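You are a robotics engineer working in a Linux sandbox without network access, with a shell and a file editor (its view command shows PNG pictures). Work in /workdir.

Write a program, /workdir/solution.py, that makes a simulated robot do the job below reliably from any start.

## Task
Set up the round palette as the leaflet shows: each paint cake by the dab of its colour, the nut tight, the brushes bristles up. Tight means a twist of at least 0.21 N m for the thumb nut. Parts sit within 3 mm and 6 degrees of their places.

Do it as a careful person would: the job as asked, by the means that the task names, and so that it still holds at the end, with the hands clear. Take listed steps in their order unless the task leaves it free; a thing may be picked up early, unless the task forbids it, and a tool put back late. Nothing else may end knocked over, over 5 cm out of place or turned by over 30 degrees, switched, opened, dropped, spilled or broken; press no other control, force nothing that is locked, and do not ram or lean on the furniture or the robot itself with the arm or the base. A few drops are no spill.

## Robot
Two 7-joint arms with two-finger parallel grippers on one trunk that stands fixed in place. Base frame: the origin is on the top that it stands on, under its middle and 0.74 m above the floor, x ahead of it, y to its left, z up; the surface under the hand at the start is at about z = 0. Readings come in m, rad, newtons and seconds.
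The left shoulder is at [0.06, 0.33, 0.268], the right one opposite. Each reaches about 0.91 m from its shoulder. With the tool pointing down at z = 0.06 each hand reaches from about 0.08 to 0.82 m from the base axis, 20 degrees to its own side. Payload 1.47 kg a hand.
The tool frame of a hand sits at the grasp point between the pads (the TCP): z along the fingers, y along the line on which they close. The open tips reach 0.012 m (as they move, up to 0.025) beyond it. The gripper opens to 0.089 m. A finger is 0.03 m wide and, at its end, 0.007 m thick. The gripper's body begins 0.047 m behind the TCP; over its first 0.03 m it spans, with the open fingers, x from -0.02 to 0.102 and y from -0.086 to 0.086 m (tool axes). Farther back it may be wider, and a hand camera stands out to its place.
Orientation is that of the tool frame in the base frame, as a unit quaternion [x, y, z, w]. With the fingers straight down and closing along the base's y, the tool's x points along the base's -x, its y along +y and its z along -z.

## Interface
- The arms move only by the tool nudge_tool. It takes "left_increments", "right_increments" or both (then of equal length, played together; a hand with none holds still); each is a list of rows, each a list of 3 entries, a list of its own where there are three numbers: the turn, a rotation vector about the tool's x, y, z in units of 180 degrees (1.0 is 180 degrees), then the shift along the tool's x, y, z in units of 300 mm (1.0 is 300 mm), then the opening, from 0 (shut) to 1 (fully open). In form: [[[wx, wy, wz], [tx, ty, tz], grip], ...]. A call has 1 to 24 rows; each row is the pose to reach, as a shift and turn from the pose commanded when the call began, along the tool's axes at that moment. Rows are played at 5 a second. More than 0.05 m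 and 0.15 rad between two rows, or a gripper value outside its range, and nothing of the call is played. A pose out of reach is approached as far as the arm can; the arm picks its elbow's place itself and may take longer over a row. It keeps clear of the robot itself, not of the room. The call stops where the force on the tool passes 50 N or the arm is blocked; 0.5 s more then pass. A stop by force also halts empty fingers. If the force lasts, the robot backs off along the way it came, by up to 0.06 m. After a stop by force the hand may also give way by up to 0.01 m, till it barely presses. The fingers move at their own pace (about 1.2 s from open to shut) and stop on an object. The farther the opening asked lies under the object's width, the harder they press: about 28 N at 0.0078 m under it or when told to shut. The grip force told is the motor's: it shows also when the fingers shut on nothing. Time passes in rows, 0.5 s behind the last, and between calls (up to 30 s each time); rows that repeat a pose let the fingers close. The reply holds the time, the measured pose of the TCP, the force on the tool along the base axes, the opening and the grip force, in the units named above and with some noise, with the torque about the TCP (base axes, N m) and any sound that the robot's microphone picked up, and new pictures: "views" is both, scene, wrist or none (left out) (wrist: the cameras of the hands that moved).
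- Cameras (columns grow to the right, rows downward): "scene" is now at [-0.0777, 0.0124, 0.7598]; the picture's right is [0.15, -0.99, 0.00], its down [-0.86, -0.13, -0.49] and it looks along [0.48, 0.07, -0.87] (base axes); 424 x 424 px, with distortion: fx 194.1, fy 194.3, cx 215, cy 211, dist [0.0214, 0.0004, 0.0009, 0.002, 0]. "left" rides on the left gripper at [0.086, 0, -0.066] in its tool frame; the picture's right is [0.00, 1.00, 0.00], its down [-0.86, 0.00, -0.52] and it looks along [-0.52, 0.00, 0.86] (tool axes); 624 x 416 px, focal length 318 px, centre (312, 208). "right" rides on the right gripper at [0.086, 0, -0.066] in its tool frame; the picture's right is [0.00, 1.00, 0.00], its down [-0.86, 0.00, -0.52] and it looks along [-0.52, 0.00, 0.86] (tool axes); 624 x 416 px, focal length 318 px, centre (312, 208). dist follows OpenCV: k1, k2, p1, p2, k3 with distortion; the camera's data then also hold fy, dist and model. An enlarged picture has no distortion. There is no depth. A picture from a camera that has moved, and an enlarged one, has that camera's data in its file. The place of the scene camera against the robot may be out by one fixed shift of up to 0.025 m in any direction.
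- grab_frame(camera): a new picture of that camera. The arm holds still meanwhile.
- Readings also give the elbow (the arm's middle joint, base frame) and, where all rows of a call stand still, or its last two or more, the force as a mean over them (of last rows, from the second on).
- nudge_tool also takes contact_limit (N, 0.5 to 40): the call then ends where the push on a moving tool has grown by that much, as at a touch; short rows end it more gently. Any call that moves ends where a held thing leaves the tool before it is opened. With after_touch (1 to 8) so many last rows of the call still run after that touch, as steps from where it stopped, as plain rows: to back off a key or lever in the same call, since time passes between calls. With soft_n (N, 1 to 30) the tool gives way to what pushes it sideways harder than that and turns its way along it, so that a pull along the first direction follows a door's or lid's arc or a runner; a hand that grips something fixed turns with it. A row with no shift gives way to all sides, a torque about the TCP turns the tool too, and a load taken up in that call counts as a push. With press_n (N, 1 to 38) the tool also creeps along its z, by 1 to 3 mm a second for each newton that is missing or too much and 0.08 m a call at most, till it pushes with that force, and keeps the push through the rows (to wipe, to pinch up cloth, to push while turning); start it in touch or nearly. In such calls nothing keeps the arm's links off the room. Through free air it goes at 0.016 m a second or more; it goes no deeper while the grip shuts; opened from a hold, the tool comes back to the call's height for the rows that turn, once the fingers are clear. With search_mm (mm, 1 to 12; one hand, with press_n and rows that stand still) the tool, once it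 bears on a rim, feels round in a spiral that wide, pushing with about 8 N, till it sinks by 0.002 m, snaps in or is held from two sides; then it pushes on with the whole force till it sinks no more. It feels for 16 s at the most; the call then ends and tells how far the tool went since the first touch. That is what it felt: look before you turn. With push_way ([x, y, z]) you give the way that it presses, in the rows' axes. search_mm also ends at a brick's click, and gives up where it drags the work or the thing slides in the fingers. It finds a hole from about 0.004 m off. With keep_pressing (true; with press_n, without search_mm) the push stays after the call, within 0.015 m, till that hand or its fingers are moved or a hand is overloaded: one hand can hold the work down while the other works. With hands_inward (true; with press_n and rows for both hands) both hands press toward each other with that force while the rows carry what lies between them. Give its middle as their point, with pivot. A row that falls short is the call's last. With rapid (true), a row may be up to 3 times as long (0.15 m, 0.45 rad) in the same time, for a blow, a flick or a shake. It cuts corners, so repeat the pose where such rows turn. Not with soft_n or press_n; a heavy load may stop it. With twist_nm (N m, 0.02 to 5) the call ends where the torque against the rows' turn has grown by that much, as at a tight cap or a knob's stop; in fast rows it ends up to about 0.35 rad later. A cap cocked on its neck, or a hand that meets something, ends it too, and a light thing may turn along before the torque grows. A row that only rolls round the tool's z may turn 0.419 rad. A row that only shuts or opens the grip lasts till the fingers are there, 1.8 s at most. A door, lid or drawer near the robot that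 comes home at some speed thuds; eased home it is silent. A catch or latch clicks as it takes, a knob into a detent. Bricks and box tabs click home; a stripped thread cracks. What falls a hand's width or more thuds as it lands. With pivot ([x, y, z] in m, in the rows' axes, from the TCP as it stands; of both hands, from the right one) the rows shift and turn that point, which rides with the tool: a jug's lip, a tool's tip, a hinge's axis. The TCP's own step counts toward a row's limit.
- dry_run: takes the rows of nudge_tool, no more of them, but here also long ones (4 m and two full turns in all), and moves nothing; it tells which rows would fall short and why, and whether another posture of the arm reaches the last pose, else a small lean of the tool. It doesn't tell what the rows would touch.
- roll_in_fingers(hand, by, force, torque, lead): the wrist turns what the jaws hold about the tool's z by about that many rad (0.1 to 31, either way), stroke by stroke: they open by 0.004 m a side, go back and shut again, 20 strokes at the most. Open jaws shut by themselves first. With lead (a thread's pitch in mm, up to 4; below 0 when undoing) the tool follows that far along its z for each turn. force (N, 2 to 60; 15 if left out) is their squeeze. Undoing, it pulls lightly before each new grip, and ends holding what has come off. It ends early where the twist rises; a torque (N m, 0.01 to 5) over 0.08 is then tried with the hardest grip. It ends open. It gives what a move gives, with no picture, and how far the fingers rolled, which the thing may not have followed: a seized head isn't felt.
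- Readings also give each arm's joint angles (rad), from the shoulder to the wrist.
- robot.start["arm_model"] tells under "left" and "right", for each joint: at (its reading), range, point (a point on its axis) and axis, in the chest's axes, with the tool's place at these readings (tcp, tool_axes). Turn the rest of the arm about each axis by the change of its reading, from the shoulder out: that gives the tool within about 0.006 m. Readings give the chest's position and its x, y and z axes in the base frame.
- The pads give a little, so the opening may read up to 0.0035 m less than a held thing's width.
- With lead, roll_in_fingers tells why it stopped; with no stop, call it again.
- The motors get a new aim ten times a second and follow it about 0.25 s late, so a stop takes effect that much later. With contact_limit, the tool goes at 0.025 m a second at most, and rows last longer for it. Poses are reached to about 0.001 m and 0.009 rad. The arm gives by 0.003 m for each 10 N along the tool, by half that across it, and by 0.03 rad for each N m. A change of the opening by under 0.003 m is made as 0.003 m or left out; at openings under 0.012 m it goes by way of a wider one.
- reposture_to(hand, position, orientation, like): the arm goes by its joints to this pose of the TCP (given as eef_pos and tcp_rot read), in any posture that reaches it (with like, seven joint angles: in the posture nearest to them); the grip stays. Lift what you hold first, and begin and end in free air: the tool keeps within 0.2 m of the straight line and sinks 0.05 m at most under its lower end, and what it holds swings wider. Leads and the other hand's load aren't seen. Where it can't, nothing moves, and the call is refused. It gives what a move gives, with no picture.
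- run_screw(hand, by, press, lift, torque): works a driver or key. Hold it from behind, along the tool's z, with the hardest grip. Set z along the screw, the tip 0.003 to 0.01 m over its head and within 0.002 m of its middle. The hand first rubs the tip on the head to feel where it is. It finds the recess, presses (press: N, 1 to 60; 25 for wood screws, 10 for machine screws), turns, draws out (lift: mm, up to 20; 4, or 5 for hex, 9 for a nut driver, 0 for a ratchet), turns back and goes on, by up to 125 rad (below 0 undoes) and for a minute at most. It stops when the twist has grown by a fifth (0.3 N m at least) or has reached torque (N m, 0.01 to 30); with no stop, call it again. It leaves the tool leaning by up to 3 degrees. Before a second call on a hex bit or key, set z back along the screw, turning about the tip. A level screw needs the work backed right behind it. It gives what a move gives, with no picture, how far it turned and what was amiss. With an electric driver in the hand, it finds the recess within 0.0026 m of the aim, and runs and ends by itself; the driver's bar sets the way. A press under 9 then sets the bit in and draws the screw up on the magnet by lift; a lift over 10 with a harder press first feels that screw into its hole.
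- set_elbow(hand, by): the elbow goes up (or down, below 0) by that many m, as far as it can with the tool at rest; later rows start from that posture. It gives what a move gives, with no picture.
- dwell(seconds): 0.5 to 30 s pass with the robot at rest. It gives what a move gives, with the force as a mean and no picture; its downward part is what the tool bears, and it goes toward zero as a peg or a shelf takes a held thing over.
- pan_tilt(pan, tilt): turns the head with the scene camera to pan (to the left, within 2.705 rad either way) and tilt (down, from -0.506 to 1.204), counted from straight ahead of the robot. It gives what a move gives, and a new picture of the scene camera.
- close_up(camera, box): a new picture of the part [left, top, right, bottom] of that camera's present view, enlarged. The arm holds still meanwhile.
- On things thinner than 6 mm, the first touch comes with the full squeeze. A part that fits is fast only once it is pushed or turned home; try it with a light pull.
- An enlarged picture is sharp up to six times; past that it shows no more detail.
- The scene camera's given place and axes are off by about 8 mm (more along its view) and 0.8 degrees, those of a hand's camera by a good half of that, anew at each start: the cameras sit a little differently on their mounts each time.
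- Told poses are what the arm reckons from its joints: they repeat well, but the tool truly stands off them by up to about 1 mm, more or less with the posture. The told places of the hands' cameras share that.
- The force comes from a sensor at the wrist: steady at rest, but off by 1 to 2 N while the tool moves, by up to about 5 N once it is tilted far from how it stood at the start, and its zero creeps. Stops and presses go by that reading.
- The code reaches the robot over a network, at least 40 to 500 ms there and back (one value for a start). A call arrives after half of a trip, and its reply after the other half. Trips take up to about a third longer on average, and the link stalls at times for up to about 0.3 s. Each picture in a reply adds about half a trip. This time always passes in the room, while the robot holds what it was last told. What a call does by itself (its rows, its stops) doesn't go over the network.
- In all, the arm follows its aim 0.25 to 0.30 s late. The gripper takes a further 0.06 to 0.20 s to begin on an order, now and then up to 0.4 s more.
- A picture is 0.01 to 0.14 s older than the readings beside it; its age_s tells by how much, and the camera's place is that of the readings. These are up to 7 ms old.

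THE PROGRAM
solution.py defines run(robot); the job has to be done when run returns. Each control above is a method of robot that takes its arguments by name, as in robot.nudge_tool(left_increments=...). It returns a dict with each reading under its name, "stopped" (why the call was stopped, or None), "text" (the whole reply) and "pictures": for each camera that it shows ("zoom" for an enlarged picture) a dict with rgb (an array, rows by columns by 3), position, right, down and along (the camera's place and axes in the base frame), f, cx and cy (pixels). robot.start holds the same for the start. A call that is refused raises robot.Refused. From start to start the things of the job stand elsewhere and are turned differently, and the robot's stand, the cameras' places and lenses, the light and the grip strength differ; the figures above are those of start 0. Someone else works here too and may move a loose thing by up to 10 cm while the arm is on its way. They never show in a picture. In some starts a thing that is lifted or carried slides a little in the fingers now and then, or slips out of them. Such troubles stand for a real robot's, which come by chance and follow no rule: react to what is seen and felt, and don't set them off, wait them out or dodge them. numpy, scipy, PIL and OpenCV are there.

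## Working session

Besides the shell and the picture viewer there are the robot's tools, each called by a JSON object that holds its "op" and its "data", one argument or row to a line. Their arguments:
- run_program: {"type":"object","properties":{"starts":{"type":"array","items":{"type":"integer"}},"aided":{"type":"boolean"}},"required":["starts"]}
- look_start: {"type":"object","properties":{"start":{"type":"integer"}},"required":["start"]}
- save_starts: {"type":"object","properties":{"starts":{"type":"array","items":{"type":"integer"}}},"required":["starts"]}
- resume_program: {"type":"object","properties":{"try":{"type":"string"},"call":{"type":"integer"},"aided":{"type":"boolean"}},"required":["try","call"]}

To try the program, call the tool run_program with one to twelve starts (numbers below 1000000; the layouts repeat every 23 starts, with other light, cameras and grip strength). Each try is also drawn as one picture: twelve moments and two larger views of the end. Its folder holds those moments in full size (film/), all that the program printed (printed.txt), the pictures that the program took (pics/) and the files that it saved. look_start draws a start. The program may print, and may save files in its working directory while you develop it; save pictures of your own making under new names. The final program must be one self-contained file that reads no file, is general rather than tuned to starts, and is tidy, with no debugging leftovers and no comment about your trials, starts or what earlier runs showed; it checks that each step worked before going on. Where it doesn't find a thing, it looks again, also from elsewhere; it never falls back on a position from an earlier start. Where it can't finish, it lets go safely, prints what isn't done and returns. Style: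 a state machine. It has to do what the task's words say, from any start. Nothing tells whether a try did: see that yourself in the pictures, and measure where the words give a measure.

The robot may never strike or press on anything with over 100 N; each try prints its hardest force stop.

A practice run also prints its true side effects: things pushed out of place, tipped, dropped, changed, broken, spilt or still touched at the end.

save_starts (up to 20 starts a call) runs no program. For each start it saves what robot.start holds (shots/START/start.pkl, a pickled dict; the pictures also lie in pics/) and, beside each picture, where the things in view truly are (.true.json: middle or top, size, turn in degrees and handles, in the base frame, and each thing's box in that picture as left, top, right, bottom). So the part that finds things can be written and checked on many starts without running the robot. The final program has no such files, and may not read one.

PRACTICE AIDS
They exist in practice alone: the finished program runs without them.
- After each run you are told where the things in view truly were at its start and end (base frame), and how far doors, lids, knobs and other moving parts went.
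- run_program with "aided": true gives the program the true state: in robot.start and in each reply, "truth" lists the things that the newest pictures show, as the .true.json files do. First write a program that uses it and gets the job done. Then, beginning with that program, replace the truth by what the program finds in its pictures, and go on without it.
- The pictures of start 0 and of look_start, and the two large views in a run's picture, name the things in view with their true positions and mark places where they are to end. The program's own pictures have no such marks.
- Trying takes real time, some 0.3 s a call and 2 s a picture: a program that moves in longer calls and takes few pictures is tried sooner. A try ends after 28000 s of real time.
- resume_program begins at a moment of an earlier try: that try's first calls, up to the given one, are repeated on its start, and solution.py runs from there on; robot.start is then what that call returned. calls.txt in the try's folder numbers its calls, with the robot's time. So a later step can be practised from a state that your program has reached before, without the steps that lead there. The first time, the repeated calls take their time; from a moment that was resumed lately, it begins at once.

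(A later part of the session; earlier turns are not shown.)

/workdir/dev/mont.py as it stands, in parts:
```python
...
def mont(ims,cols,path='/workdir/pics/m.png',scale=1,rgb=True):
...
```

```bash
cd /workdir; ls; ls src dev runs; cat src/p1_base.py
```

```text
dev
pics
runs
shots
solution.py
src
start0
dev:
__pycache__
corr0.npy
geo.py
mont.py
xl.py

runs:
002_start1
003_start0
004_start0
005_start0
006_start0
007_start0
008_start0
009_start0
010_start0

src:
p1_base.py
p2_arm.py
"""Sets up the round palette as its leaflet shows.

The hand cameras survey the table and are calibrated on the dish. A state machine then takes
the parts in the leaflet's order: it locates a part, grips it, measures how it sits in the
fingers and where the dish stands, inserts it by feel and checks by eye that it is seated.
Lengths are in m, angles in rad; poses are 4 x 4 matrices in the base frame.
"""
import itertools
from dataclasses import dataclass
from enum import Enum, auto

import cv2
import numpy as np
from scipy import ndimage
from scipy.optimize import least_squares, linear_sum_assignment
from scipy.spatial.transform import Rotation

# ---------------------------------------------------------------------------------------------
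# The kit
# ---------------------------------------------------------------------------------------------


@dataclass(frozen=True)
class Kind:
    """Shape of a part. Its frame sits at its middle, with z pointing up once it is in place."""
    name: str
    radius: float       # half the side, if it is square
    height: float
    grip_level: float   # of the fingers' lowest corner, over the part's underside
    square: bool = False
    reversible: bool = True


CAKE = Kind("paint cake", 0.019, 0.019, 0.008)
PLATE = Kind("brush plate", 0.028, 0.014, 0.002, square=True)
SLEEVE = Kind("spacer sleeve", 0.0115, 0.050, 0.026)
NUT = Kind("thumb nut", 0.0137, 0.018, 0.004, reversible=False)
BRUSH = Kind("brush", 0.006, 0.162, 0.117, reversible=False)

DISH_RADIUS, DISH_FLOOR = 0.136, 0.012
WELL_RING, WELL_RIM = 0.095, 0.019
DAB_RING, DAB_LEVEL, DAB_HALF_AXES = 0.1255, 0.0127, (0.0073, 0.0116)
POST_HALF, POST_SHOULDER, POST_TOP = 0.005, 0.090, 0.100
THREAD_PITCH_MM = 1.25
TIGHT_NM, TIGHTENING_NM = 0.21, 0.30
PLATE_HOLE_OFFSET, PLATE_HOLE_RADIUS, PLATE_SQUARE_HALF = 0.0187, 0.0066, 0.0055
SLEEVE_BORE = 0.0075
BRUSH_TAPER, BRUSH_HANDLE, BRUSH_FERRULE = 0.007, 0.107, 0.135    # from the handle's end
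BRUSH_ON_REST = 0.018
LEAFLET_HEIGHT, LEAFLET_DEPTH = 0.28, 0.15

# The cakes in the order of the leaflet's steps 2 to 4.
CAKE_ORDER = ("pink", "red", "orange", "yellow", "green", "teal", "blue", "purple",
              "black", "grey", "brown", "beige")

# ---------------------------------------------------------------------------------------------
# Geometry
# ---------------------------------------------------------------------------------------------

UP = np.array([0.0, 0.0, 1.0])


class Setback(Exception):
    """A step could not be carried out; the state machine tries it afresh."""


def frame(position=(0, 0, 0), turn=(0, 0, 0)):
    """Pose(s) from position(s) and rotation vector(s)."""
    position, turn = np.broadcast_arrays(np.asarray(position, float), np.asarray(turn, float))
    pose = np.tile(np.eye(4), position.shape[:-1] + (1, 1))
    matrices = Rotation.from_rotvec(turn.reshape(-1, 3).copy()).as_matrix()
    pose[..., :3, :3] = matrices.reshape(position.shape + (3,))
    pose[..., :3, 3] = position
    return pose


def yawed(angles):
    return frame(turn=np.multiply.outer(angles, UP))


def moved(pose, shift):
    """The pose(s) shifted along the base axes."""
    return frame(shift) @ pose


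def inverse(pose):
    return np.linalg.inv(pose)


def apply(pose, points):
    """Points (n, 3) carried by pose(s) (..., 4, 4)."""
    return points @ np.swapaxes(pose[..., :3, :3], -1, -2) + pose[..., None, :3, 3]


def turn_of(pose):
    return Rotation.from_matrix(pose[..., :3, :3]).as_rotvec()


def norm(vectors):
    return np.sqrt(np.einsum("...i,...i", vectors, vectors))


def unit(vectors):
    return vectors / np.maximum(norm(vectors), 1e-12)[..., None]


def round_trip(count):
    return np.arange(count) * 2 * np.pi / count


def heading(angles):
    return np.stack([np.cos(angles), np.sin(angles), np.zeros_like(angles)], -1)


def between(start, end, shares):
    """Poses on the straight way from start to end."""
    shares = np.asarray(shares, float)[:, None]
    step = inverse(start) @ end
    return start @ frame(shares * step[:3, 3], shares * turn_of(step))


def aligned(pose, axis):
    """The pose turned about its origin, the shortest way, until its z lies along axis."""
    cross = np.cross(pose[:3, 2], axis)
    angle = np.arctan2(norm(cross), pose[:3, 2] @ axis)
    about = unit(cross) if norm(cross) > 1e-9 else pose[:3, 0]
    result = frame(turn=about * angle) @ pose
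    result[:3, 3] = pose[:3, 3]
    return result


def lean(pose):
    """Angle between the pose's z and the vertical."""
    return np.arccos(np.clip(pose[..., 2, 2], -1, 1))


@dataclass
class Solid:
    """A cylinder about its pose's z, or a box where two half widths are given."""
    pose: np.ndarray
    half_width: object
    half_height: float

    def distance(self, points):
        local = np.abs((points - self.pose[:3, 3]) @ self.pose[:3, :3])
        if np.ndim(self.half_width):
            excess = local - [*self.half_width, self.half_height]
        else:
            excess = np.stack([norm(local[..., :2]) - self.half_width,
                               local[..., 2] - self.half_height], -1)
        return norm(np.maximum(excess, 0)) + np.minimum(excess.max(-1), 0)

    @property
    def reach(self):
        return np.hypot(np.linalg.norm(self.half_width), self.half_height)


def solid_of(kind, pose):
    return Solid(pose, (kind.radius,) * 2 if kind.square else kind.radius, kind.height / 2)


def nearest(solids, points, within=0.15):
    """Distance from each point to the nearest solid; solids farther off are skipped."""
    flat = points.reshape(-1, 3)
    result = np.full(len(flat), within)
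    for solid in solids:
        near = norm(flat - solid.pose[:3, 3]) < solid.reach + within
        if near.any():
            result[near] = np.minimum(result[near], solid.distance(flat[near]))
    return result.reshape(points.shape[:-1])


def balls_of(kind, pose):
    """Balls (x, y, z, radius) that fill a part."""
    size = min(kind.radius, kind.height / 2, 0.007)
    spread, top = kind.radius - size, kind.height / 2 - size
    ring = heading(round_trip(8)) * spread
    if kind.square:
        ring[1::2] *= np.sqrt(2)
    ring = np.vstack([ring, np.zeros(3)]) if spread > 0 else np.zeros((1, 3))
    levels = np.linspace(-top, top, int(np.ceil(top / size)) + 1)
    centres = apply(pose, np.concatenate([ring + level * UP for level in levels]))
    return np.c_[centres, np.full(len(centres), size)]


def ball_gap(first, second):
    """Least gap between two sets of balls (..., n, 4) and (..., m, 4)."""
    centres, others = first[..., :3], second[..., :3]
    squares = (norm(centres)[..., :, None] ** 2 + norm(others)[..., None, :] ** 2
               - 2 * centres @ np.swapaxes(others, -1, -2))
    gaps = np.sqrt(np.maximum(squares, 0)) - first[..., :, None, 3] - second[..., None, :, 3]
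    return gaps.min((-1, -2))


def carried(pose, balls):
    """Balls (n, 4) carried by pose(s)."""
    centres = apply(pose, balls[:, :3])
    return np.concatenate([centres, np.broadcast_to(balls[:, 3:], centres.shape[:-1] + (1,))], -1)
```

```bash
cd /workdir; cat src/p2_arm.py; cat dev/geo.py; cat dev/xl.py; cat dev/mont.py
```

```text
# ---------------------------------------------------------------------------------------------
# The robot
# ---------------------------------------------------------------------------------------------

FULL_OPENING = 0.0888
FINGER_HALF_WIDTH = 0.015
FINGERS_DOWN = frame(turn=(np.pi, 0, 0))
CAMERA_MOUNT = frame((0.0863, 0, -0.0664), (0, -0.5435, 0)) @ yawed(np.pi / 2)
MAST = np.array([(0, 0, 0.02, 0.055), (0, 0, 0.06, 0.05), (0.015, 0, 0.1, 0.04), (-0.04, 0, 0.12, 0.04)]
                + [(-0.14 * (z - 0.12), 0, z, 0.035) for z in np.arange(0.14, 0.72, 0.04)]
                + [(-0.08, 0, 0.76, 0.09)])


def fingertip(opening):
    """How far the tips reach beyond the TCP; the fingers swing on parallel links."""
    return np.sqrt(0.055 ** 2 - (opening / 2 - 0.0089) ** 2) - 0.030


def finger_balls(opening):
    """The fingers and their links, as balls in the tool frame."""
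    tip, half = fingertip(opening), opening / 2
    joint = np.array([0, half + 0.010, tip - 0.045, 0.013])
    knuckle = np.array([0, 0.045 + 0.355 * opening, -0.04 - 0.4 * opening, 0.012])
    one = np.array([(x, half + 0.0035, tip - z, 0.0035)
                    for x in np.linspace(-0.0125, 0.0125, 5) for z in (0.003, 0.011)]
                   + [(x, half + 0.007, tip - z, 0.0075) for x in (-0.008, 0.008) for z in (0.022, 0.034)]
                   + [joint, (joint + knuckle) / 2, knuckle])
    return np.vstack([one, one * [1, -1, 1, 1]])


def hand_balls(opening):
    """The whole gripper with its camera, as balls in the tool frame."""
    body = ([(0, y, -0.068, 0.023) for y in (-0.03, -0.01, 0.01, 0.03)]
            + [(0, y, -0.1, 0.032) for y in (-0.02, 0.02)]
            + [(0, 0, -0.135, 0.046), (0, 0, -0.17, 0.048), (0, 0, -0.21, 0.042), (0, 0, -0.25, 0.042)]
            + [(-0.046, 0, -0.092, 0.02), (-0.046, 0, -0.115, 0.02)]
            + [(0.094, 0, -0.08, 0.021), (0.072, 0, -0.103, 0.009), (0.055, 0, -0.115, 0.009)])
    return np.vstack([finger_balls(opening), body])


class Link:
    """The line to the robot; it keeps the newest readings."""

    def __init__(self, robot):
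        self.robot = robot
        self.readings = dict(robot.start)

    def call(self, control, **arguments):
        try:
            reply = getattr(self.robot, control)(**arguments)
        except self.robot.Refused as refusal:
            raise Setback(f"{control} was refused: {refusal}") from refusal
        self.readings.update(reply)
        return reply


class Arm:
    """Kinematics and moves of one arm, and what its hand holds."""

    def __init__(self, link, side):
        self.link, self.side = link, side
        model = link.readings["arm_model"][side]
        chest = np.array(link.readings["chest position"])
        self.zero = np.array(model["at"])
        self.low, self.high = np.array(model["range"]).T
        self.points = np.array(model["point"]) + chest
        self.axes = unit(np.array(model["axis"]))
        self.flange = frame(np.array(model["tcp"]) + chest,
                            Rotation.from_matrix(np.array(model["tool_axes"]).T).as_rotvec())
        self.shoulder = self.points[1]
        self.outward = np.sign(self.shoulder[1])
        self.column = np.array([(*self.shoulder[:2], z, radius) for z, radius in
                                ((-0.01, 0.066), (0.04, 0.052), (0.09, 0.05), (0.14, 0.05), (0.19, 0.055))])
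        self.aim = self.pose                # the pose last commanded
        self.grip = self.opening            # the opening last commanded
        self.camera_error = np.zeros(6)     # shift and turn of the camera on its mount
        self.load = None                    # the part in the fingers
        self.hold = None                    # its pose in the tool frame

    def reading(self, name):
        return self.link.readings[f"{self.side}_{name}"]

    @property
    def pose(self):
        return frame(self.reading("eef_pos"), Rotation.from_quat(self.reading("tcp_rot")).as_rotvec())

    @property
    def joints(self):
        return np.array(self.reading("joint angles"))

    @property
    def opening(self):
        return self.reading("width")

    def forward(self, postures):
        """Tool poses, and points on and directions of the joint axes, for postures (n, 7)."""
        turns = frame(turn=(postures - self.zero)[..., None] * self.axes)
        turns[..., :3, 3] = self.points - np.einsum("njab,jb->nja", turns[..., :3, :3], self.points)
        chain = turns.copy()
        for joint in range(1, 7):
            chain[:, joint] = chain[:, joint - 1] @ turns[:, joint]
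        axes = np.einsum("njab,jb->nja", chain[..., :3, :3], self.axes)
        points = np.einsum("njab,jb->nja", chain[..., :3, :3], self.points) + chain[..., :3, 3]
        return chain[:, -1] @ self.flange, points, axes

    def solve(self, poses, seeds, steps=12):
        """Postures near the seeds that reach the poses, and which of them do."""
        postures = np.array(seeds, float)
        for _ in range(steps):
            tools, points, axes = self.forward(postures)
            error = np.c_[poses[:, :3, 3] - tools[:, :3, 3],
                          0.3 * turn_of(poses @ np.swapaxes(tools, 1, 2) * np.pad(np.ones((3, 3)), (0, 1)))]
            columns = np.concatenate([np.cross(axes, tools[:, None, :3, 3] - points), 0.3 * axes], -1)
            free = np.ones_like(postures)
            for _ in range(2):
                usable = columns * free[..., None]
                gram = np.swapaxes(usable, 1, 2) @ usable + 2e-4 * np.eye(6)
                change = (usable @ np.linalg.solve(gram, error[..., None]))[..., 0]
                free *= ~(((postures <= self.low + 0.06) & (change < 0))
                          | ((postures >= self.high - 0.06) & (change > 0)))
            change /= np.maximum(np.abs(change).max(1, keepdims=True) / 0.5, 1)
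            postures = np.clip(postures + change, self.low + 0.06, self.high - 0.06)
        return postures, norm(error) < 0.002

    def postures_for(self, poses):
        """Elbow-up postures for the poses: (indices of the poses, postures)."""
        swings = np.array([(0, 0), (0.9, 0), (-0.9, 0), (0, 1.6), (0, -1.6), (0, 2.8), (0, -2.8)])
        index = np.repeat(np.arange(len(poses)), len(swings))
        elbow, wrist = np.tile(swings, (len(poses), 1)).T
        toward = poses[index, :3, 3] - 0.2 * poses[index, :3, 2] - self.shoulder
        bearing = np.arctan2(toward[:, 1], toward[:, 0]) * self.axes[0, 2]
        seeds = np.tile([0, -0.1, 0, 2.1, 0, 1.0, 0], (len(index), 1))
        seeds[:, 0], seeds[:, 2], seeds[:, 4] = bearing - 0.8 * elbow, elbow, wrist
        tools, _, axes = self.forward(seeds)
        across, wanted = tools[:, :3, 0], poses[index, :3, 0]
        seeds[:, 6] = np.arctan2(np.sum(np.cross(across, wanted) * axes[:, 6], 1), np.sum(across * wanted, 1))
        postures, reached = self.solve(poses[index], np.clip(seeds, self.low + 0.1, self.high - 0.1), 25)
        return index[reached], postures[reached]

    def strain(self, postures):
        """How awkward the postures are: twisted, stretched or near a joint's stop."""
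        room = np.minimum(postures - self.low, self.high - postures)
        return (0.5 * postures[:, 2] ** 2 + 0.12 * postures[:, 4] ** 2
                + 6 * (np.maximum(0.35 - room, 0) ** 2).sum(1)
                + 3 * np.maximum(0.7 - postures[:, 3], 0))

    def shape(self, postures):
        """Tool poses, and the upper arm and the forearm as balls."""
        tools, points, axes = self.forward(postures)
        shoulder, bend, elbow, wrist = (points[:, joint] for joint in (1, 2, 3, 4))
        along = axes[:, 4] * np.sum((wrist - elbow) * axes[:, 4], 1, keepdims=True)

        def balls(*entries):
            return np.stack([np.c_[centre, np.full(len(centre), radius)] for centre, radius in entries], 1)

        upper = balls(*[(shoulder + share * (bend - shoulder) + side * axes[:, 1], 0.05)
                        for share in (0, 0.25) for side in (-0.045, 0.045)],
                      *[(shoulder + share * (bend - shoulder), 0.055) for share in (0.5, 0.75)],
                      *[(elbow + side * axes[:, 3], 0.05) for side in (-0.045, 0.045)])
        lower = balls(*[(wrist - share * along, 0.05) for share in (0.8, 0.6, 0.4, 0.2)],
                      *[(wrist + side * axes[:, 5], 0.042) for side in (-0.025, 0.025)])
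        return tools, upper, lower

    def balls(self):
        """The whole arm as it stands."""
        _, upper, lower = self.shape(self.joints[None])
        return np.vstack([self.column, upper[0], lower[0], carried(self.pose, hand_balls(self.opening))])

    def burden(self, opening=None):
        """The hand and what it holds, as balls in the tool frame."""
        balls = hand_balls(self.opening if opening is None else opening)
        return np.vstack([balls, balls_of(self.load.kind, self.hold)]) if self.load else balls

    def _play(self, poses, **options):
        steps = inverse(self.aim) @ poses
        grip = float(np.clip(self.grip / FULL_OPENING, 0, 1))
        rows = [[(turn_of(step) / np.pi).tolist(), (step[:3, 3] / 0.3).tolist(), grip] for step in steps]
        return self.link.call("nudge_tool", **{f"{self.side}_increments": rows}, **options)["stopped"]

    def _resync(self):
        if norm(self.pose[:3, 3] - self.aim[:3, 3]) > 0.003 or norm(turn_of(inverse(self.aim) @ self.pose)) > 0.03:
            self.aim = self.pose

    def glide(self, goal, stride=0.035, **options):
        """Moves the tool straight to goal. Returns why it was stopped, if it was."""
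        start = self.aim
        way = goal[:3, 3] - start[:3, 3]
        count = int(np.ceil(max(norm(way) / stride, norm(turn_of(inverse(start) @ goal)) / 0.12, 1)))
        poses = between(start, goal, np.arange(1, count + 1) / count)
        stopped = None
        for first in range(0, count, 24):
            stopped = self._play(poses[first:first + 24], **options)
            self.aim = poses[first:first + 24][-1]
            if stopped:
                share = (self.pose[:3, 3] - start[:3, 3]) @ way / max(way @ way, 1e-9)
                self.aim = between(start, goal, [share])[0]
                break
        self._resync()
        return stopped

    def rise(self, height, **options):
        return self.glide(moved(self.aim, height * UP), **options)

    def set_opening(self, opening):
        self.grip = opening
        self._play(self.aim[None])

    def feel_down(self, force, search_mm):
        """Presses straight down and feels round for the hole."""
        self._play(np.stack([self.aim] * 2), press_n=force, search_mm=search_mm,
                   push_way=(-self.aim[2, :3]).tolist())
        self.aim = self.pose

    def swing(self, goal, posture):
        """Goes by the joints to goal, in that posture. Returns why it was stopped, if it was."""
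        reply = self.link.call("reposture_to", hand=self.side, position=goal[:3, 3].tolist(),
                               orientation=Rotation.from_matrix(goal[:3, :3]).as_quat().tolist(),
                               like=posture.tolist())
        self.aim = goal
        self._resync()
        return reply["stopped"]

    def roll(self, angle, **options):
        """Screws on what is between the jaws. Returns the reply."""
        reply = self.link.call("roll_in_fingers", hand=self.side, by=angle, **options)
        self.aim, self.grip = self.pose, self.opening
        return reply


import numpy as np,cv2
from scipy.spatial.transform import Rotation as Ro
from scipy.optimize import least_squares
from scipy.ndimage import map_coordinates
np.set_printoptions(precision=4,suppress=True,linewidth=200)
class Cam:
    def __init__(s,p,corr=np.zeros(6)):
        s.pic=p; R=np.c_[p['right'],p['down'],p['along']]; u,_,v=np.linalg.svd(R); R=u@v
        s.p=np.array(p['position'])+R@corr[:3]; s.R=R@Ro.from_rotvec(corr[3:]).as_matrix(); s.f=p['f']; s.c=np.array([p['cx'],p['cy']]); s.rgb=p['rgb']
    def proj(s,P):
        q=(np.asarray(P)-s.p)@s.R; return q[...,:2]/q[...,2:]*s.f+s.c-0.5
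    def ray(s,uv):
        uv=np.asarray(uv,float); return np.concatenate([(uv+0.5-s.c)/s.f,np.ones(uv.shape[:-1]+(1,))],-1)@s.R.T
    def hit(s,uv,z):
        d=s.ray(uv); return s.p+d*((z-s.p[2])/d[...,2:])
    def ortho(s,c,z,half,res):
        g=np.arange(-half,half+res/2,res); X,Y=np.meshgrid(c[0]+g,c[1]-g)
        uv=s.proj(np.dstack([X,Y,np.full_like(X,z)])).astype(np.float32)
        return cv2.remap(s.rgb,uv[...,0],uv[...,1],cv2.INTER_CUBIC)
def edges(cam,P,N,reach,n=21):
    """strongest colour edge along 3D direction N through P, returns pixel, normal, strength"""
    t=np.linspace(-1,1,n)
    uv=cam.proj(P[:,None]+N[:,None]*t[None,:,None]*reach)
    im=cam.rgb.astype(np.float32)
    v=np.stack([map_coordinates(im[...,k],[uv[...,1],uv[...,0]],order=1) for k in range(3)],-1)
    g=np.linalg.norm(v[:,2:]-v[:,:-2],axis=-1)
    k=np.clip(g.argmax(1),1,n-4); i=np.arange(len(P))
    w=np.maximum(g-0.5*g.max(1,keepdims=True),0)*(abs(np.arange(n-2)[None]-k[:,None])<=4)
    kk=(w*np.arange(n-2)).sum(1)/np.maximum(w.sum(1),1e-6)
    tt=(kk+1)/(n-1)*2-1
    return cam.proj(P+N*tt[:,None]*reach),g.max(1)
# experiment helpers (development only)
import numpy as np, pickle
from scipy.spatial.transform import Rotation as Ro
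np.set_printoptions(precision=4,suppress=True,linewidth=200)
def down(yaw=0,tilt=0):
    """yaw (deg) about base z from the start orientation; tilt (deg) about tool y"""
    return Ro.from_euler('z',yaw,degrees=True).as_matrix()@np.diag([-1.,1,-1])@Ro.from_euler('y',tilt,degrees=True).as_matrix()
class X:
    def __init__(s,robot):
        s.r=robot; s.last=robot.start; s.grip={h:min(1,robot.start[h+'_width']/0.0888) for h in('left','right')}; s.log=[]
    def pose(s,h): return np.array(s.last[h+'_eef_pos']),Ro.from_quat(s.last[h+'_tcp_rot']).as_matrix()
    def go(s,h,p=None,R=None,grip=None,step=0.045,rstep=0.14,hold=0,**kw):
        if grip is not None: s.grip[h]=grip
        p0,R0=s.pose(h)
        p=p0 if p is None else np.array(p,float); R=R0 if R is None else R
        while True:
            p0,R0=s.pose(h)
            d=R0.T@(p-p0); w=Ro.from_matrix(R0.T@R).as_rotvec()
            n=max(1,int(np.ceil(max(np.linalg.norm(d)/step,np.linalg.norm(w)/rstep))))
            m=min(n,24-hold)
            rows=[[(w*k/n/np.pi).tolist(),(d*k/n/0.3).tolist(),s.grip[h]] for k in range(1,m+1)]
            rows+=[rows[-1]]*hold
            s.last=s.r.nudge_tool(**{h+'_increments':rows},**kw)
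            if m==n or s.last['stopped']: break
        p1,R1=s.pose(h)
        print(h,'t',s.last['time_s'],'at',p1,'err',(p1-p)*1000,'rerr %.4f'%Ro.from_matrix(R1.T@R).magnitude(),'F',s.last[h+'_wrist_force'],'w',s.last[h+'_width'],s.last[h+'_gripper_force'],'q',s.last[h+'_joint angles'],s.last['stopped'] or '')
        return s.last
    def shot(s,h,name,box=None):
        r=s.r.grab_frame(camera=h) if box is None else s.r.close_up(camera=h,box=box)
        p=dict(r['pictures'][h if box is None else 'zoom']); p['name']=name; p['hand']=h
        p['state']={k:v for k,v in s.last.items() if k not in('pictures','text')}
        s.log.append(p); return p
    def save(s): pickle.dump(s.log,open('log.pkl','wb'))
def eye(target,R,dist):
    """tool position so that the hand camera looks at target from dist"""
    c=np.array([0.086,0,-0.066]); a=np.array([-0.517,0,0.856])
    return np.array(target)-R@(c+a*dist)
class Kin:
    def __init__(s,start,h):
        m=start['arm_model'][h]; s.q0=np.array(m['at']); s.lim=np.array(m['range']); c=np.array(start['chest position'])
        s.pt=np.array(m['point'])+c; s.ax=np.array(m['axis']); s.ax/=np.linalg.norm(s.ax,axis=1)[:,None]
        s.tcp=np.array(m['tcp'])+c; s.R=np.array(m['tool_axes']).T
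    def fk(s,q):
        R=np.eye(3);t=np.zeros(3);P=[];A=[]
        for i in range(7):
            P.append(R@s.pt[i]+t);A.append(R@s.ax[i])
            r=Ro.from_rotvec(s.ax[i]*(q[i]-s.q0[i])).as_matrix()
            t=t+R@(s.pt[i]-r@s.pt[i]);R=R@r
        return R@s.tcp+t,R@s.R,np.array(P),np.array(A)
    def ik(s,p,R,seed):
        q=np.array(seed,float)
        for it in range(200):
            t,r,P,A=s.fk(q); e=np.r_[p-t,0.3*Ro.from_matrix(R@r.T).as_rotvec()]
            J=np.vstack([np.cross(A,t-P).T,0.3*A.T]); Jp=J.T@np.linalg.inv(J@J.T+1e-4*np.eye(6))
            g=np.zeros(7); g[2]=-q[2]*0.2*(it<150)
            dq=Jp@e+(np.eye(7)-Jp@J)@g; dq*=min(1,0.3/np.abs(dq).max()); q=np.clip(q+dq,s.lim[:,0]+.03,s.lim[:,1]-.03)
        return q,np.linalg.norm(e)
def repo(x,h,p,R):
    k=Kin(x.r.start,h); sg=-1 if h=='left' else 1; p=np.array(p,float)
    az=np.arctan2(p[1]+sg*0.33,p[0]-0.06)
    sol=[k.ik(p,R,[sg*az,-0.2,0,1.3,0,1.3,q7]) for q7 in(-2,0,2)]
    q,e=min(sol,key=lambda s:s[1]*100+abs(s[0][2])+abs(s[0][4]))
    t0=x.last['time_s'];q0=np.array(x.last[h+'_joint angles'])
    try: x.last=x.r.reposture_to(hand=h,position=p.tolist(),orientation=Ro.from_matrix(R).as_quat().tolist(),like=q.tolist())
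    except x.r.Refused as ex: print('REFUSED',ex); return
    p1,R1=x.pose(h)
    print('repo',h,'dt %.1f'%(x.last['time_s']-t0),'dq %.2f'%abs(q-q0).max(),q,'e %.4f'%e,x.last[h+'_joint angles'],(p1-p)*1000,'%.4f'%Ro.from_matrix(R1.T@R).magnitude(),x.last['stopped'],'fk',(k.fk(x.last[h+'_joint angles'])[0]-p1)*1000)
def lookR(a,xhint=(0,0,1)):
    """tool orientation whose camera looks along a, upright"""
    a=np.array(a,float);a/=np.linalg.norm(a); r=np.cross(a,xhint);r/=np.linalg.norm(r); d=np.cross(a,r)
    return np.c_[r,d,a]@np.array([[0,1,0],[-0.856,0,-0.517],[-0.517,0,0.856]])
def tip(w): return 0.012-0.042+np.sqrt(0.055**2-(w/2-0.0089)**2)
class Y(X):
    def __init__(s,robot):
        super().__init__(robot); s.cmd={h:s.pose(h) for h in('left','right')}
    def say(s,h,tag=''):
        p1,R1=s.pose(h); p,R=s.cmd[h]
        print(tag,h[0],'t',s.last['time_s'],'at',p1,'err',np.round((p1-p)*1000,1),'F',s.last[h+'_wrist_force'],'T',s.last[h+'_wrist_torque'],'w',s.last[h+'_width'],s.last[h+'_gripper_force'],(s.last['stopped'] or '')[:150],[l for l in s.last['text'].split('\n') if 'sound' in l or 'heard' in l])
    def to(s,h,p,R):
        repo(s,h,p,R); s.cmd[h]=(np.array(p,float),R)
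    def mv(s,h,p=None,R=None,w=None,step=0.04,rstep=0.14,hold=0,tag='',**kw):
        if w is not None: s.grip[h]=min(1,w/0.0888)
        p0,R0=s.cmd[h]
        p=p0 if p is None else np.array(p,float); R=R0 if R is None else R
        d=R0.T@(p-p0); wv=Ro.from_matrix(R0.T@R).as_rotvec()
        n=min(24-hold,max(1,int(np.ceil(max(np.linalg.norm(d)/step,np.linalg.norm(wv)/rstep)))))
        rows=[[(wv*k/n/np.pi).tolist(),(d*k/n/0.3).tolist(),s.grip[h]] for k in range(1,n+1)]; rows+=[rows[-1]]*hold
        s.last=s.r.nudge_tool(**{h+'_increments':rows},**kw)
        s.cmd[h]=(p,R); s.say(h,tag)
        if s.last['stopped'] or 'press_n' in kw or 'soft_n' in kw: s.cmd[h]=s.pose(h)
        return s.last
    def up(s,h,dz,**kw): return s.mv(h,s.cmd[h][0]+[0,0,dz],**kw)
import cv2,numpy as np
def mont(ims,cols,path='/workdir/pics/m.png',scale=1,rgb=True):
    ims=[np.ascontiguousarray(i[...,::-1] if rgb and i.ndim==3 else i) for i in ims]
    ims=[cv2.cvtColor(i,cv2.COLOR_GRAY2BGR) if i.ndim==2 else i for i in ims]
    if scale!=1: ims=[cv2.resize(i,None,fx=scale,fy=scale,interpolation=cv2.INTER_CUBIC if scale>1 else cv2.INTER_AREA) for i in ims]
    H=max(i.shape[0] for i in ims);W=max(i.shape[1] for i in ims)
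    rows=(len(ims)+cols-1)//cols
    o=np.zeros((rows*H,cols*W,3),np.uint8)
    for k,i in enumerate(ims): o[k//cols*H:k//cols*H+i.shape[0],k%cols*W:k%cols*W+i.shape[1]]=i
    cv2.imwrite(path,o)
```

```bash
cd /workdir; cat > /tmp/a.py <<'E'
import sys; sys.path.insert(0,'dev')
from mont import mont
import cv2,pickle
ims=[]
for s in range(12):
    d=pickle.load(open(f'shots/{s}/start.pkl','rb'))
    ims.append(d['pictures']['scene']['rgb'])
mont(ims,4)
print(d.keys()); print({k:(v if k!='rgb' else v.shape) for k,v in d['pictures']['scene'].items()})
print(d['text'])
E
python /tmp/a.py; cat shots/0/pics/000_scene.true.json | head -c 3000
```

```text
dict_keys(['stopped', 'text', 'time_s', 'left_eef_pos', 'left_tcp_rot', 'left_wrist_force', 'left_wrist_torque', 'left_width', 'left_gripper_force', 'left_joint angles', 'left_elbow', 'right_eef_pos', 'right_tcp_rot', 'right_wrist_force', 'right_wrist_torque', 'right_width', 'right_gripper_force', 'right_joint angles', 'right_elbow', 'chest position', 'chest axes', 'head pan, tilt', 'pictures', 'arm_model'])
{'position': array([-0.0821, -0.0298,  0.76  ]), 'right': array([-0.3578, -0.9338,  0.    ]), 'down': array([-0.8134,  0.3117, -0.4911]), 'along': array([ 0.4586, -0.1757, -0.8711]), 'f': 200.8, 'cx': 215.0, 'cy': 211.0, 'fy': 201.0, 'dist': array([0.0214, 0.0004, 0.0009, 0.002 , 0.    ]), 'model': 'radial', 'age_s': 0.027, 'rgb': (424, 424, 3)}
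time_s: 0.0
left_eef_pos: [0.3841, -0.0745, 0.3267]
left_tcp_rot: [0.001, 1.0, 0.0, 0.0]
left_wrist_force: [0.0, 0.0, 0.0]
left_wrist_torque: [0.0, 0.0, 0.0]
left_width: 0.0888
left_gripper_force: 0.1
left_joint angles: [0.808, 0.138, 0.094, 1.593, -0.014, 1.412, -2.238]
left_elbow: [0.1202, 0.26, 0.5509]
right_eef_pos: [0.4142, -0.4573, 0.3416]
right_tcp_rot: [0.0, 1.0, 0.0, 0.001]
right_wrist_force: [0.0, 0.0, 0.0]
right_wrist_torque: [0.0, 0.0, 0.0]
right_width: 0.0888
right_gripper_force: 0.1
right_joint angles: [-1.093, -0.435, 0.59, 2.054, 0.239, 1.457, 2.567]
right_elbow: [0.0468, -0.2421, 0.5519]
chest position: [-0.0, -0.0001, 0.2679]
chest axes: [[1.0, 0.0, 0.0], [0.0, 1.0, 0.0], [0.0, 0.0, 1.0]]
head pan, tilt: [-0.367, 1.058]
{"time_s": 0.0, "things": [{"name": "palette dish", "centre": [0.388, 0.033, 0.05], "size": [0.272, 0.272, 0.1], "yaw": -98.0, "tilt": 0, "foot_top_z": [0.0, 0.1], "box": [196, 178, 255, 230]}, {"name": "yellow paint cake", "centre": [0.39, 0.241, 0.01], "size": [0.038, 0.038, 0.019], "yaw": 20.0, "tilt": 0, "foot_top_z": [0.0, 0.019], "box": [177, 191, 186, 200]}, {"name": "orange paint cake", "centre": [0.125, 0.108, 0.01], "size": [0.038, 0.038, 0.019], "yaw": -143.0, "tilt": 0, "foot_top_z": [0.0, 0.019], "box": [193, 250, 203, 261]}, {"name": "red paint cake", "centre": [0.234, -0.248, 0.01], "size": [0.038, 0.038, 0.019], "yaw": 59.0, "tilt": 0, "foot_top_z": [0.0, 0.019], "box": [284, 239, 295, 249]}, {"name": "pink paint cake", "centre": [0.324, -0.257, 0.01], "size": [0.038, 0.038, 0.019], "yaw": -90.0, "tilt": 0, "foot_top_z": [0.0, 0.019], "box": [286, 219, 296, 229]}, {"name": "purple paint cake", "centre": [0.489, -0.209, 0.01], "size": [0.038, 0.038, 0.019], "yaw": -101.0, "tilt": 0, "foot_top_z": [0.0, 0.019], "box": [276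, 187, 284, 196]}, {"name": "blue paint cake", "centre": [0.288, -0.182, 0.01], "size": [0.038, 0.038, 0.019], "yaw": -101.0, "tilt": 0, "foot_top_z": [0.0, 0.019], "box": [267, 224, 278, 234]}, {"name": "teal paint cake", "centre": [0.375, 0.304, 0.01], "size": [0.038, 0.038, 0.019], "yaw": 174.0, "tilt": 0, "foot_top_z": [0.0, 0.019], "box": [163, 192, 172, 201]}, {"name": "green paint cake", "centre": [0.189, -0.081, 0.01], "size": [0.038, 0.038, 0.019], "yaw": -164.0, "tilt": 0, "foot_top_z": [0.0, 0.019], "box": [242, 242, 252, 253]}, {"name": "beige paint cake", "centre": [0.201, 0.273, 0.01], "size": [0.038, 0.038, 0.019], "yaw": -155.0, "tilt": 0, "foot_top_z": [0.0, 0.019], "box": [158, 226, 168, 237]}, {"name": "brown paint cake", "centre": [0.283, 0.315, 0.01], "size": [0.038, 0.038, 0.019], "yaw": -99.0, "tilt": 0, "foot_top_z": [0.0, 0.019], "box": [155, 209, 164, 217]}, {"name": "grey paint cake", "centre": [0.36, -0.165, 0.01], "size": [0.038, 0.038, 0.019], "yaw": -113.0, "tilt": 0, "foot_top_z": [0.0, 0.019], "box": [265, 209, 274, 218]}, {"name": "black paint cake", "centre": [0.196, 0.174, 0.01], "size": [0.038, 0.038, 0.019], "yaw": -94.0, "tilt": 0, "foot_top_z": [0.0, 0.019], "box": [181, 231, 191, 242]}, {"name": "brush plate", "centre": [0.571, 0.357, 0.007], "size": [0.056, 0.056, 0.014], "yaw": -165.0, "tilt": 0, "foot_top_z": [0.0, 0.014], "box": [163, 159, 174, 169]}, {"name": "brush plate", "centre": [0.489, 0.334, 0.007], "size": [0.056, 0.056, 0.014], "yaw": -82.0, "tilt": 0, "foot_top_z": [0.0, 0.014], "box": [161, 172, 175, 182]}, {"name": "spacer sleeve", "centre": [0.418, -0.185, 0.025], "size": [0.023, 0.023, 0.05], "yaw": 86.0, "tilt": 0, "foot_top_z": [0.0, 0.05], "box": [271, 196, 280, 206]}]}
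```

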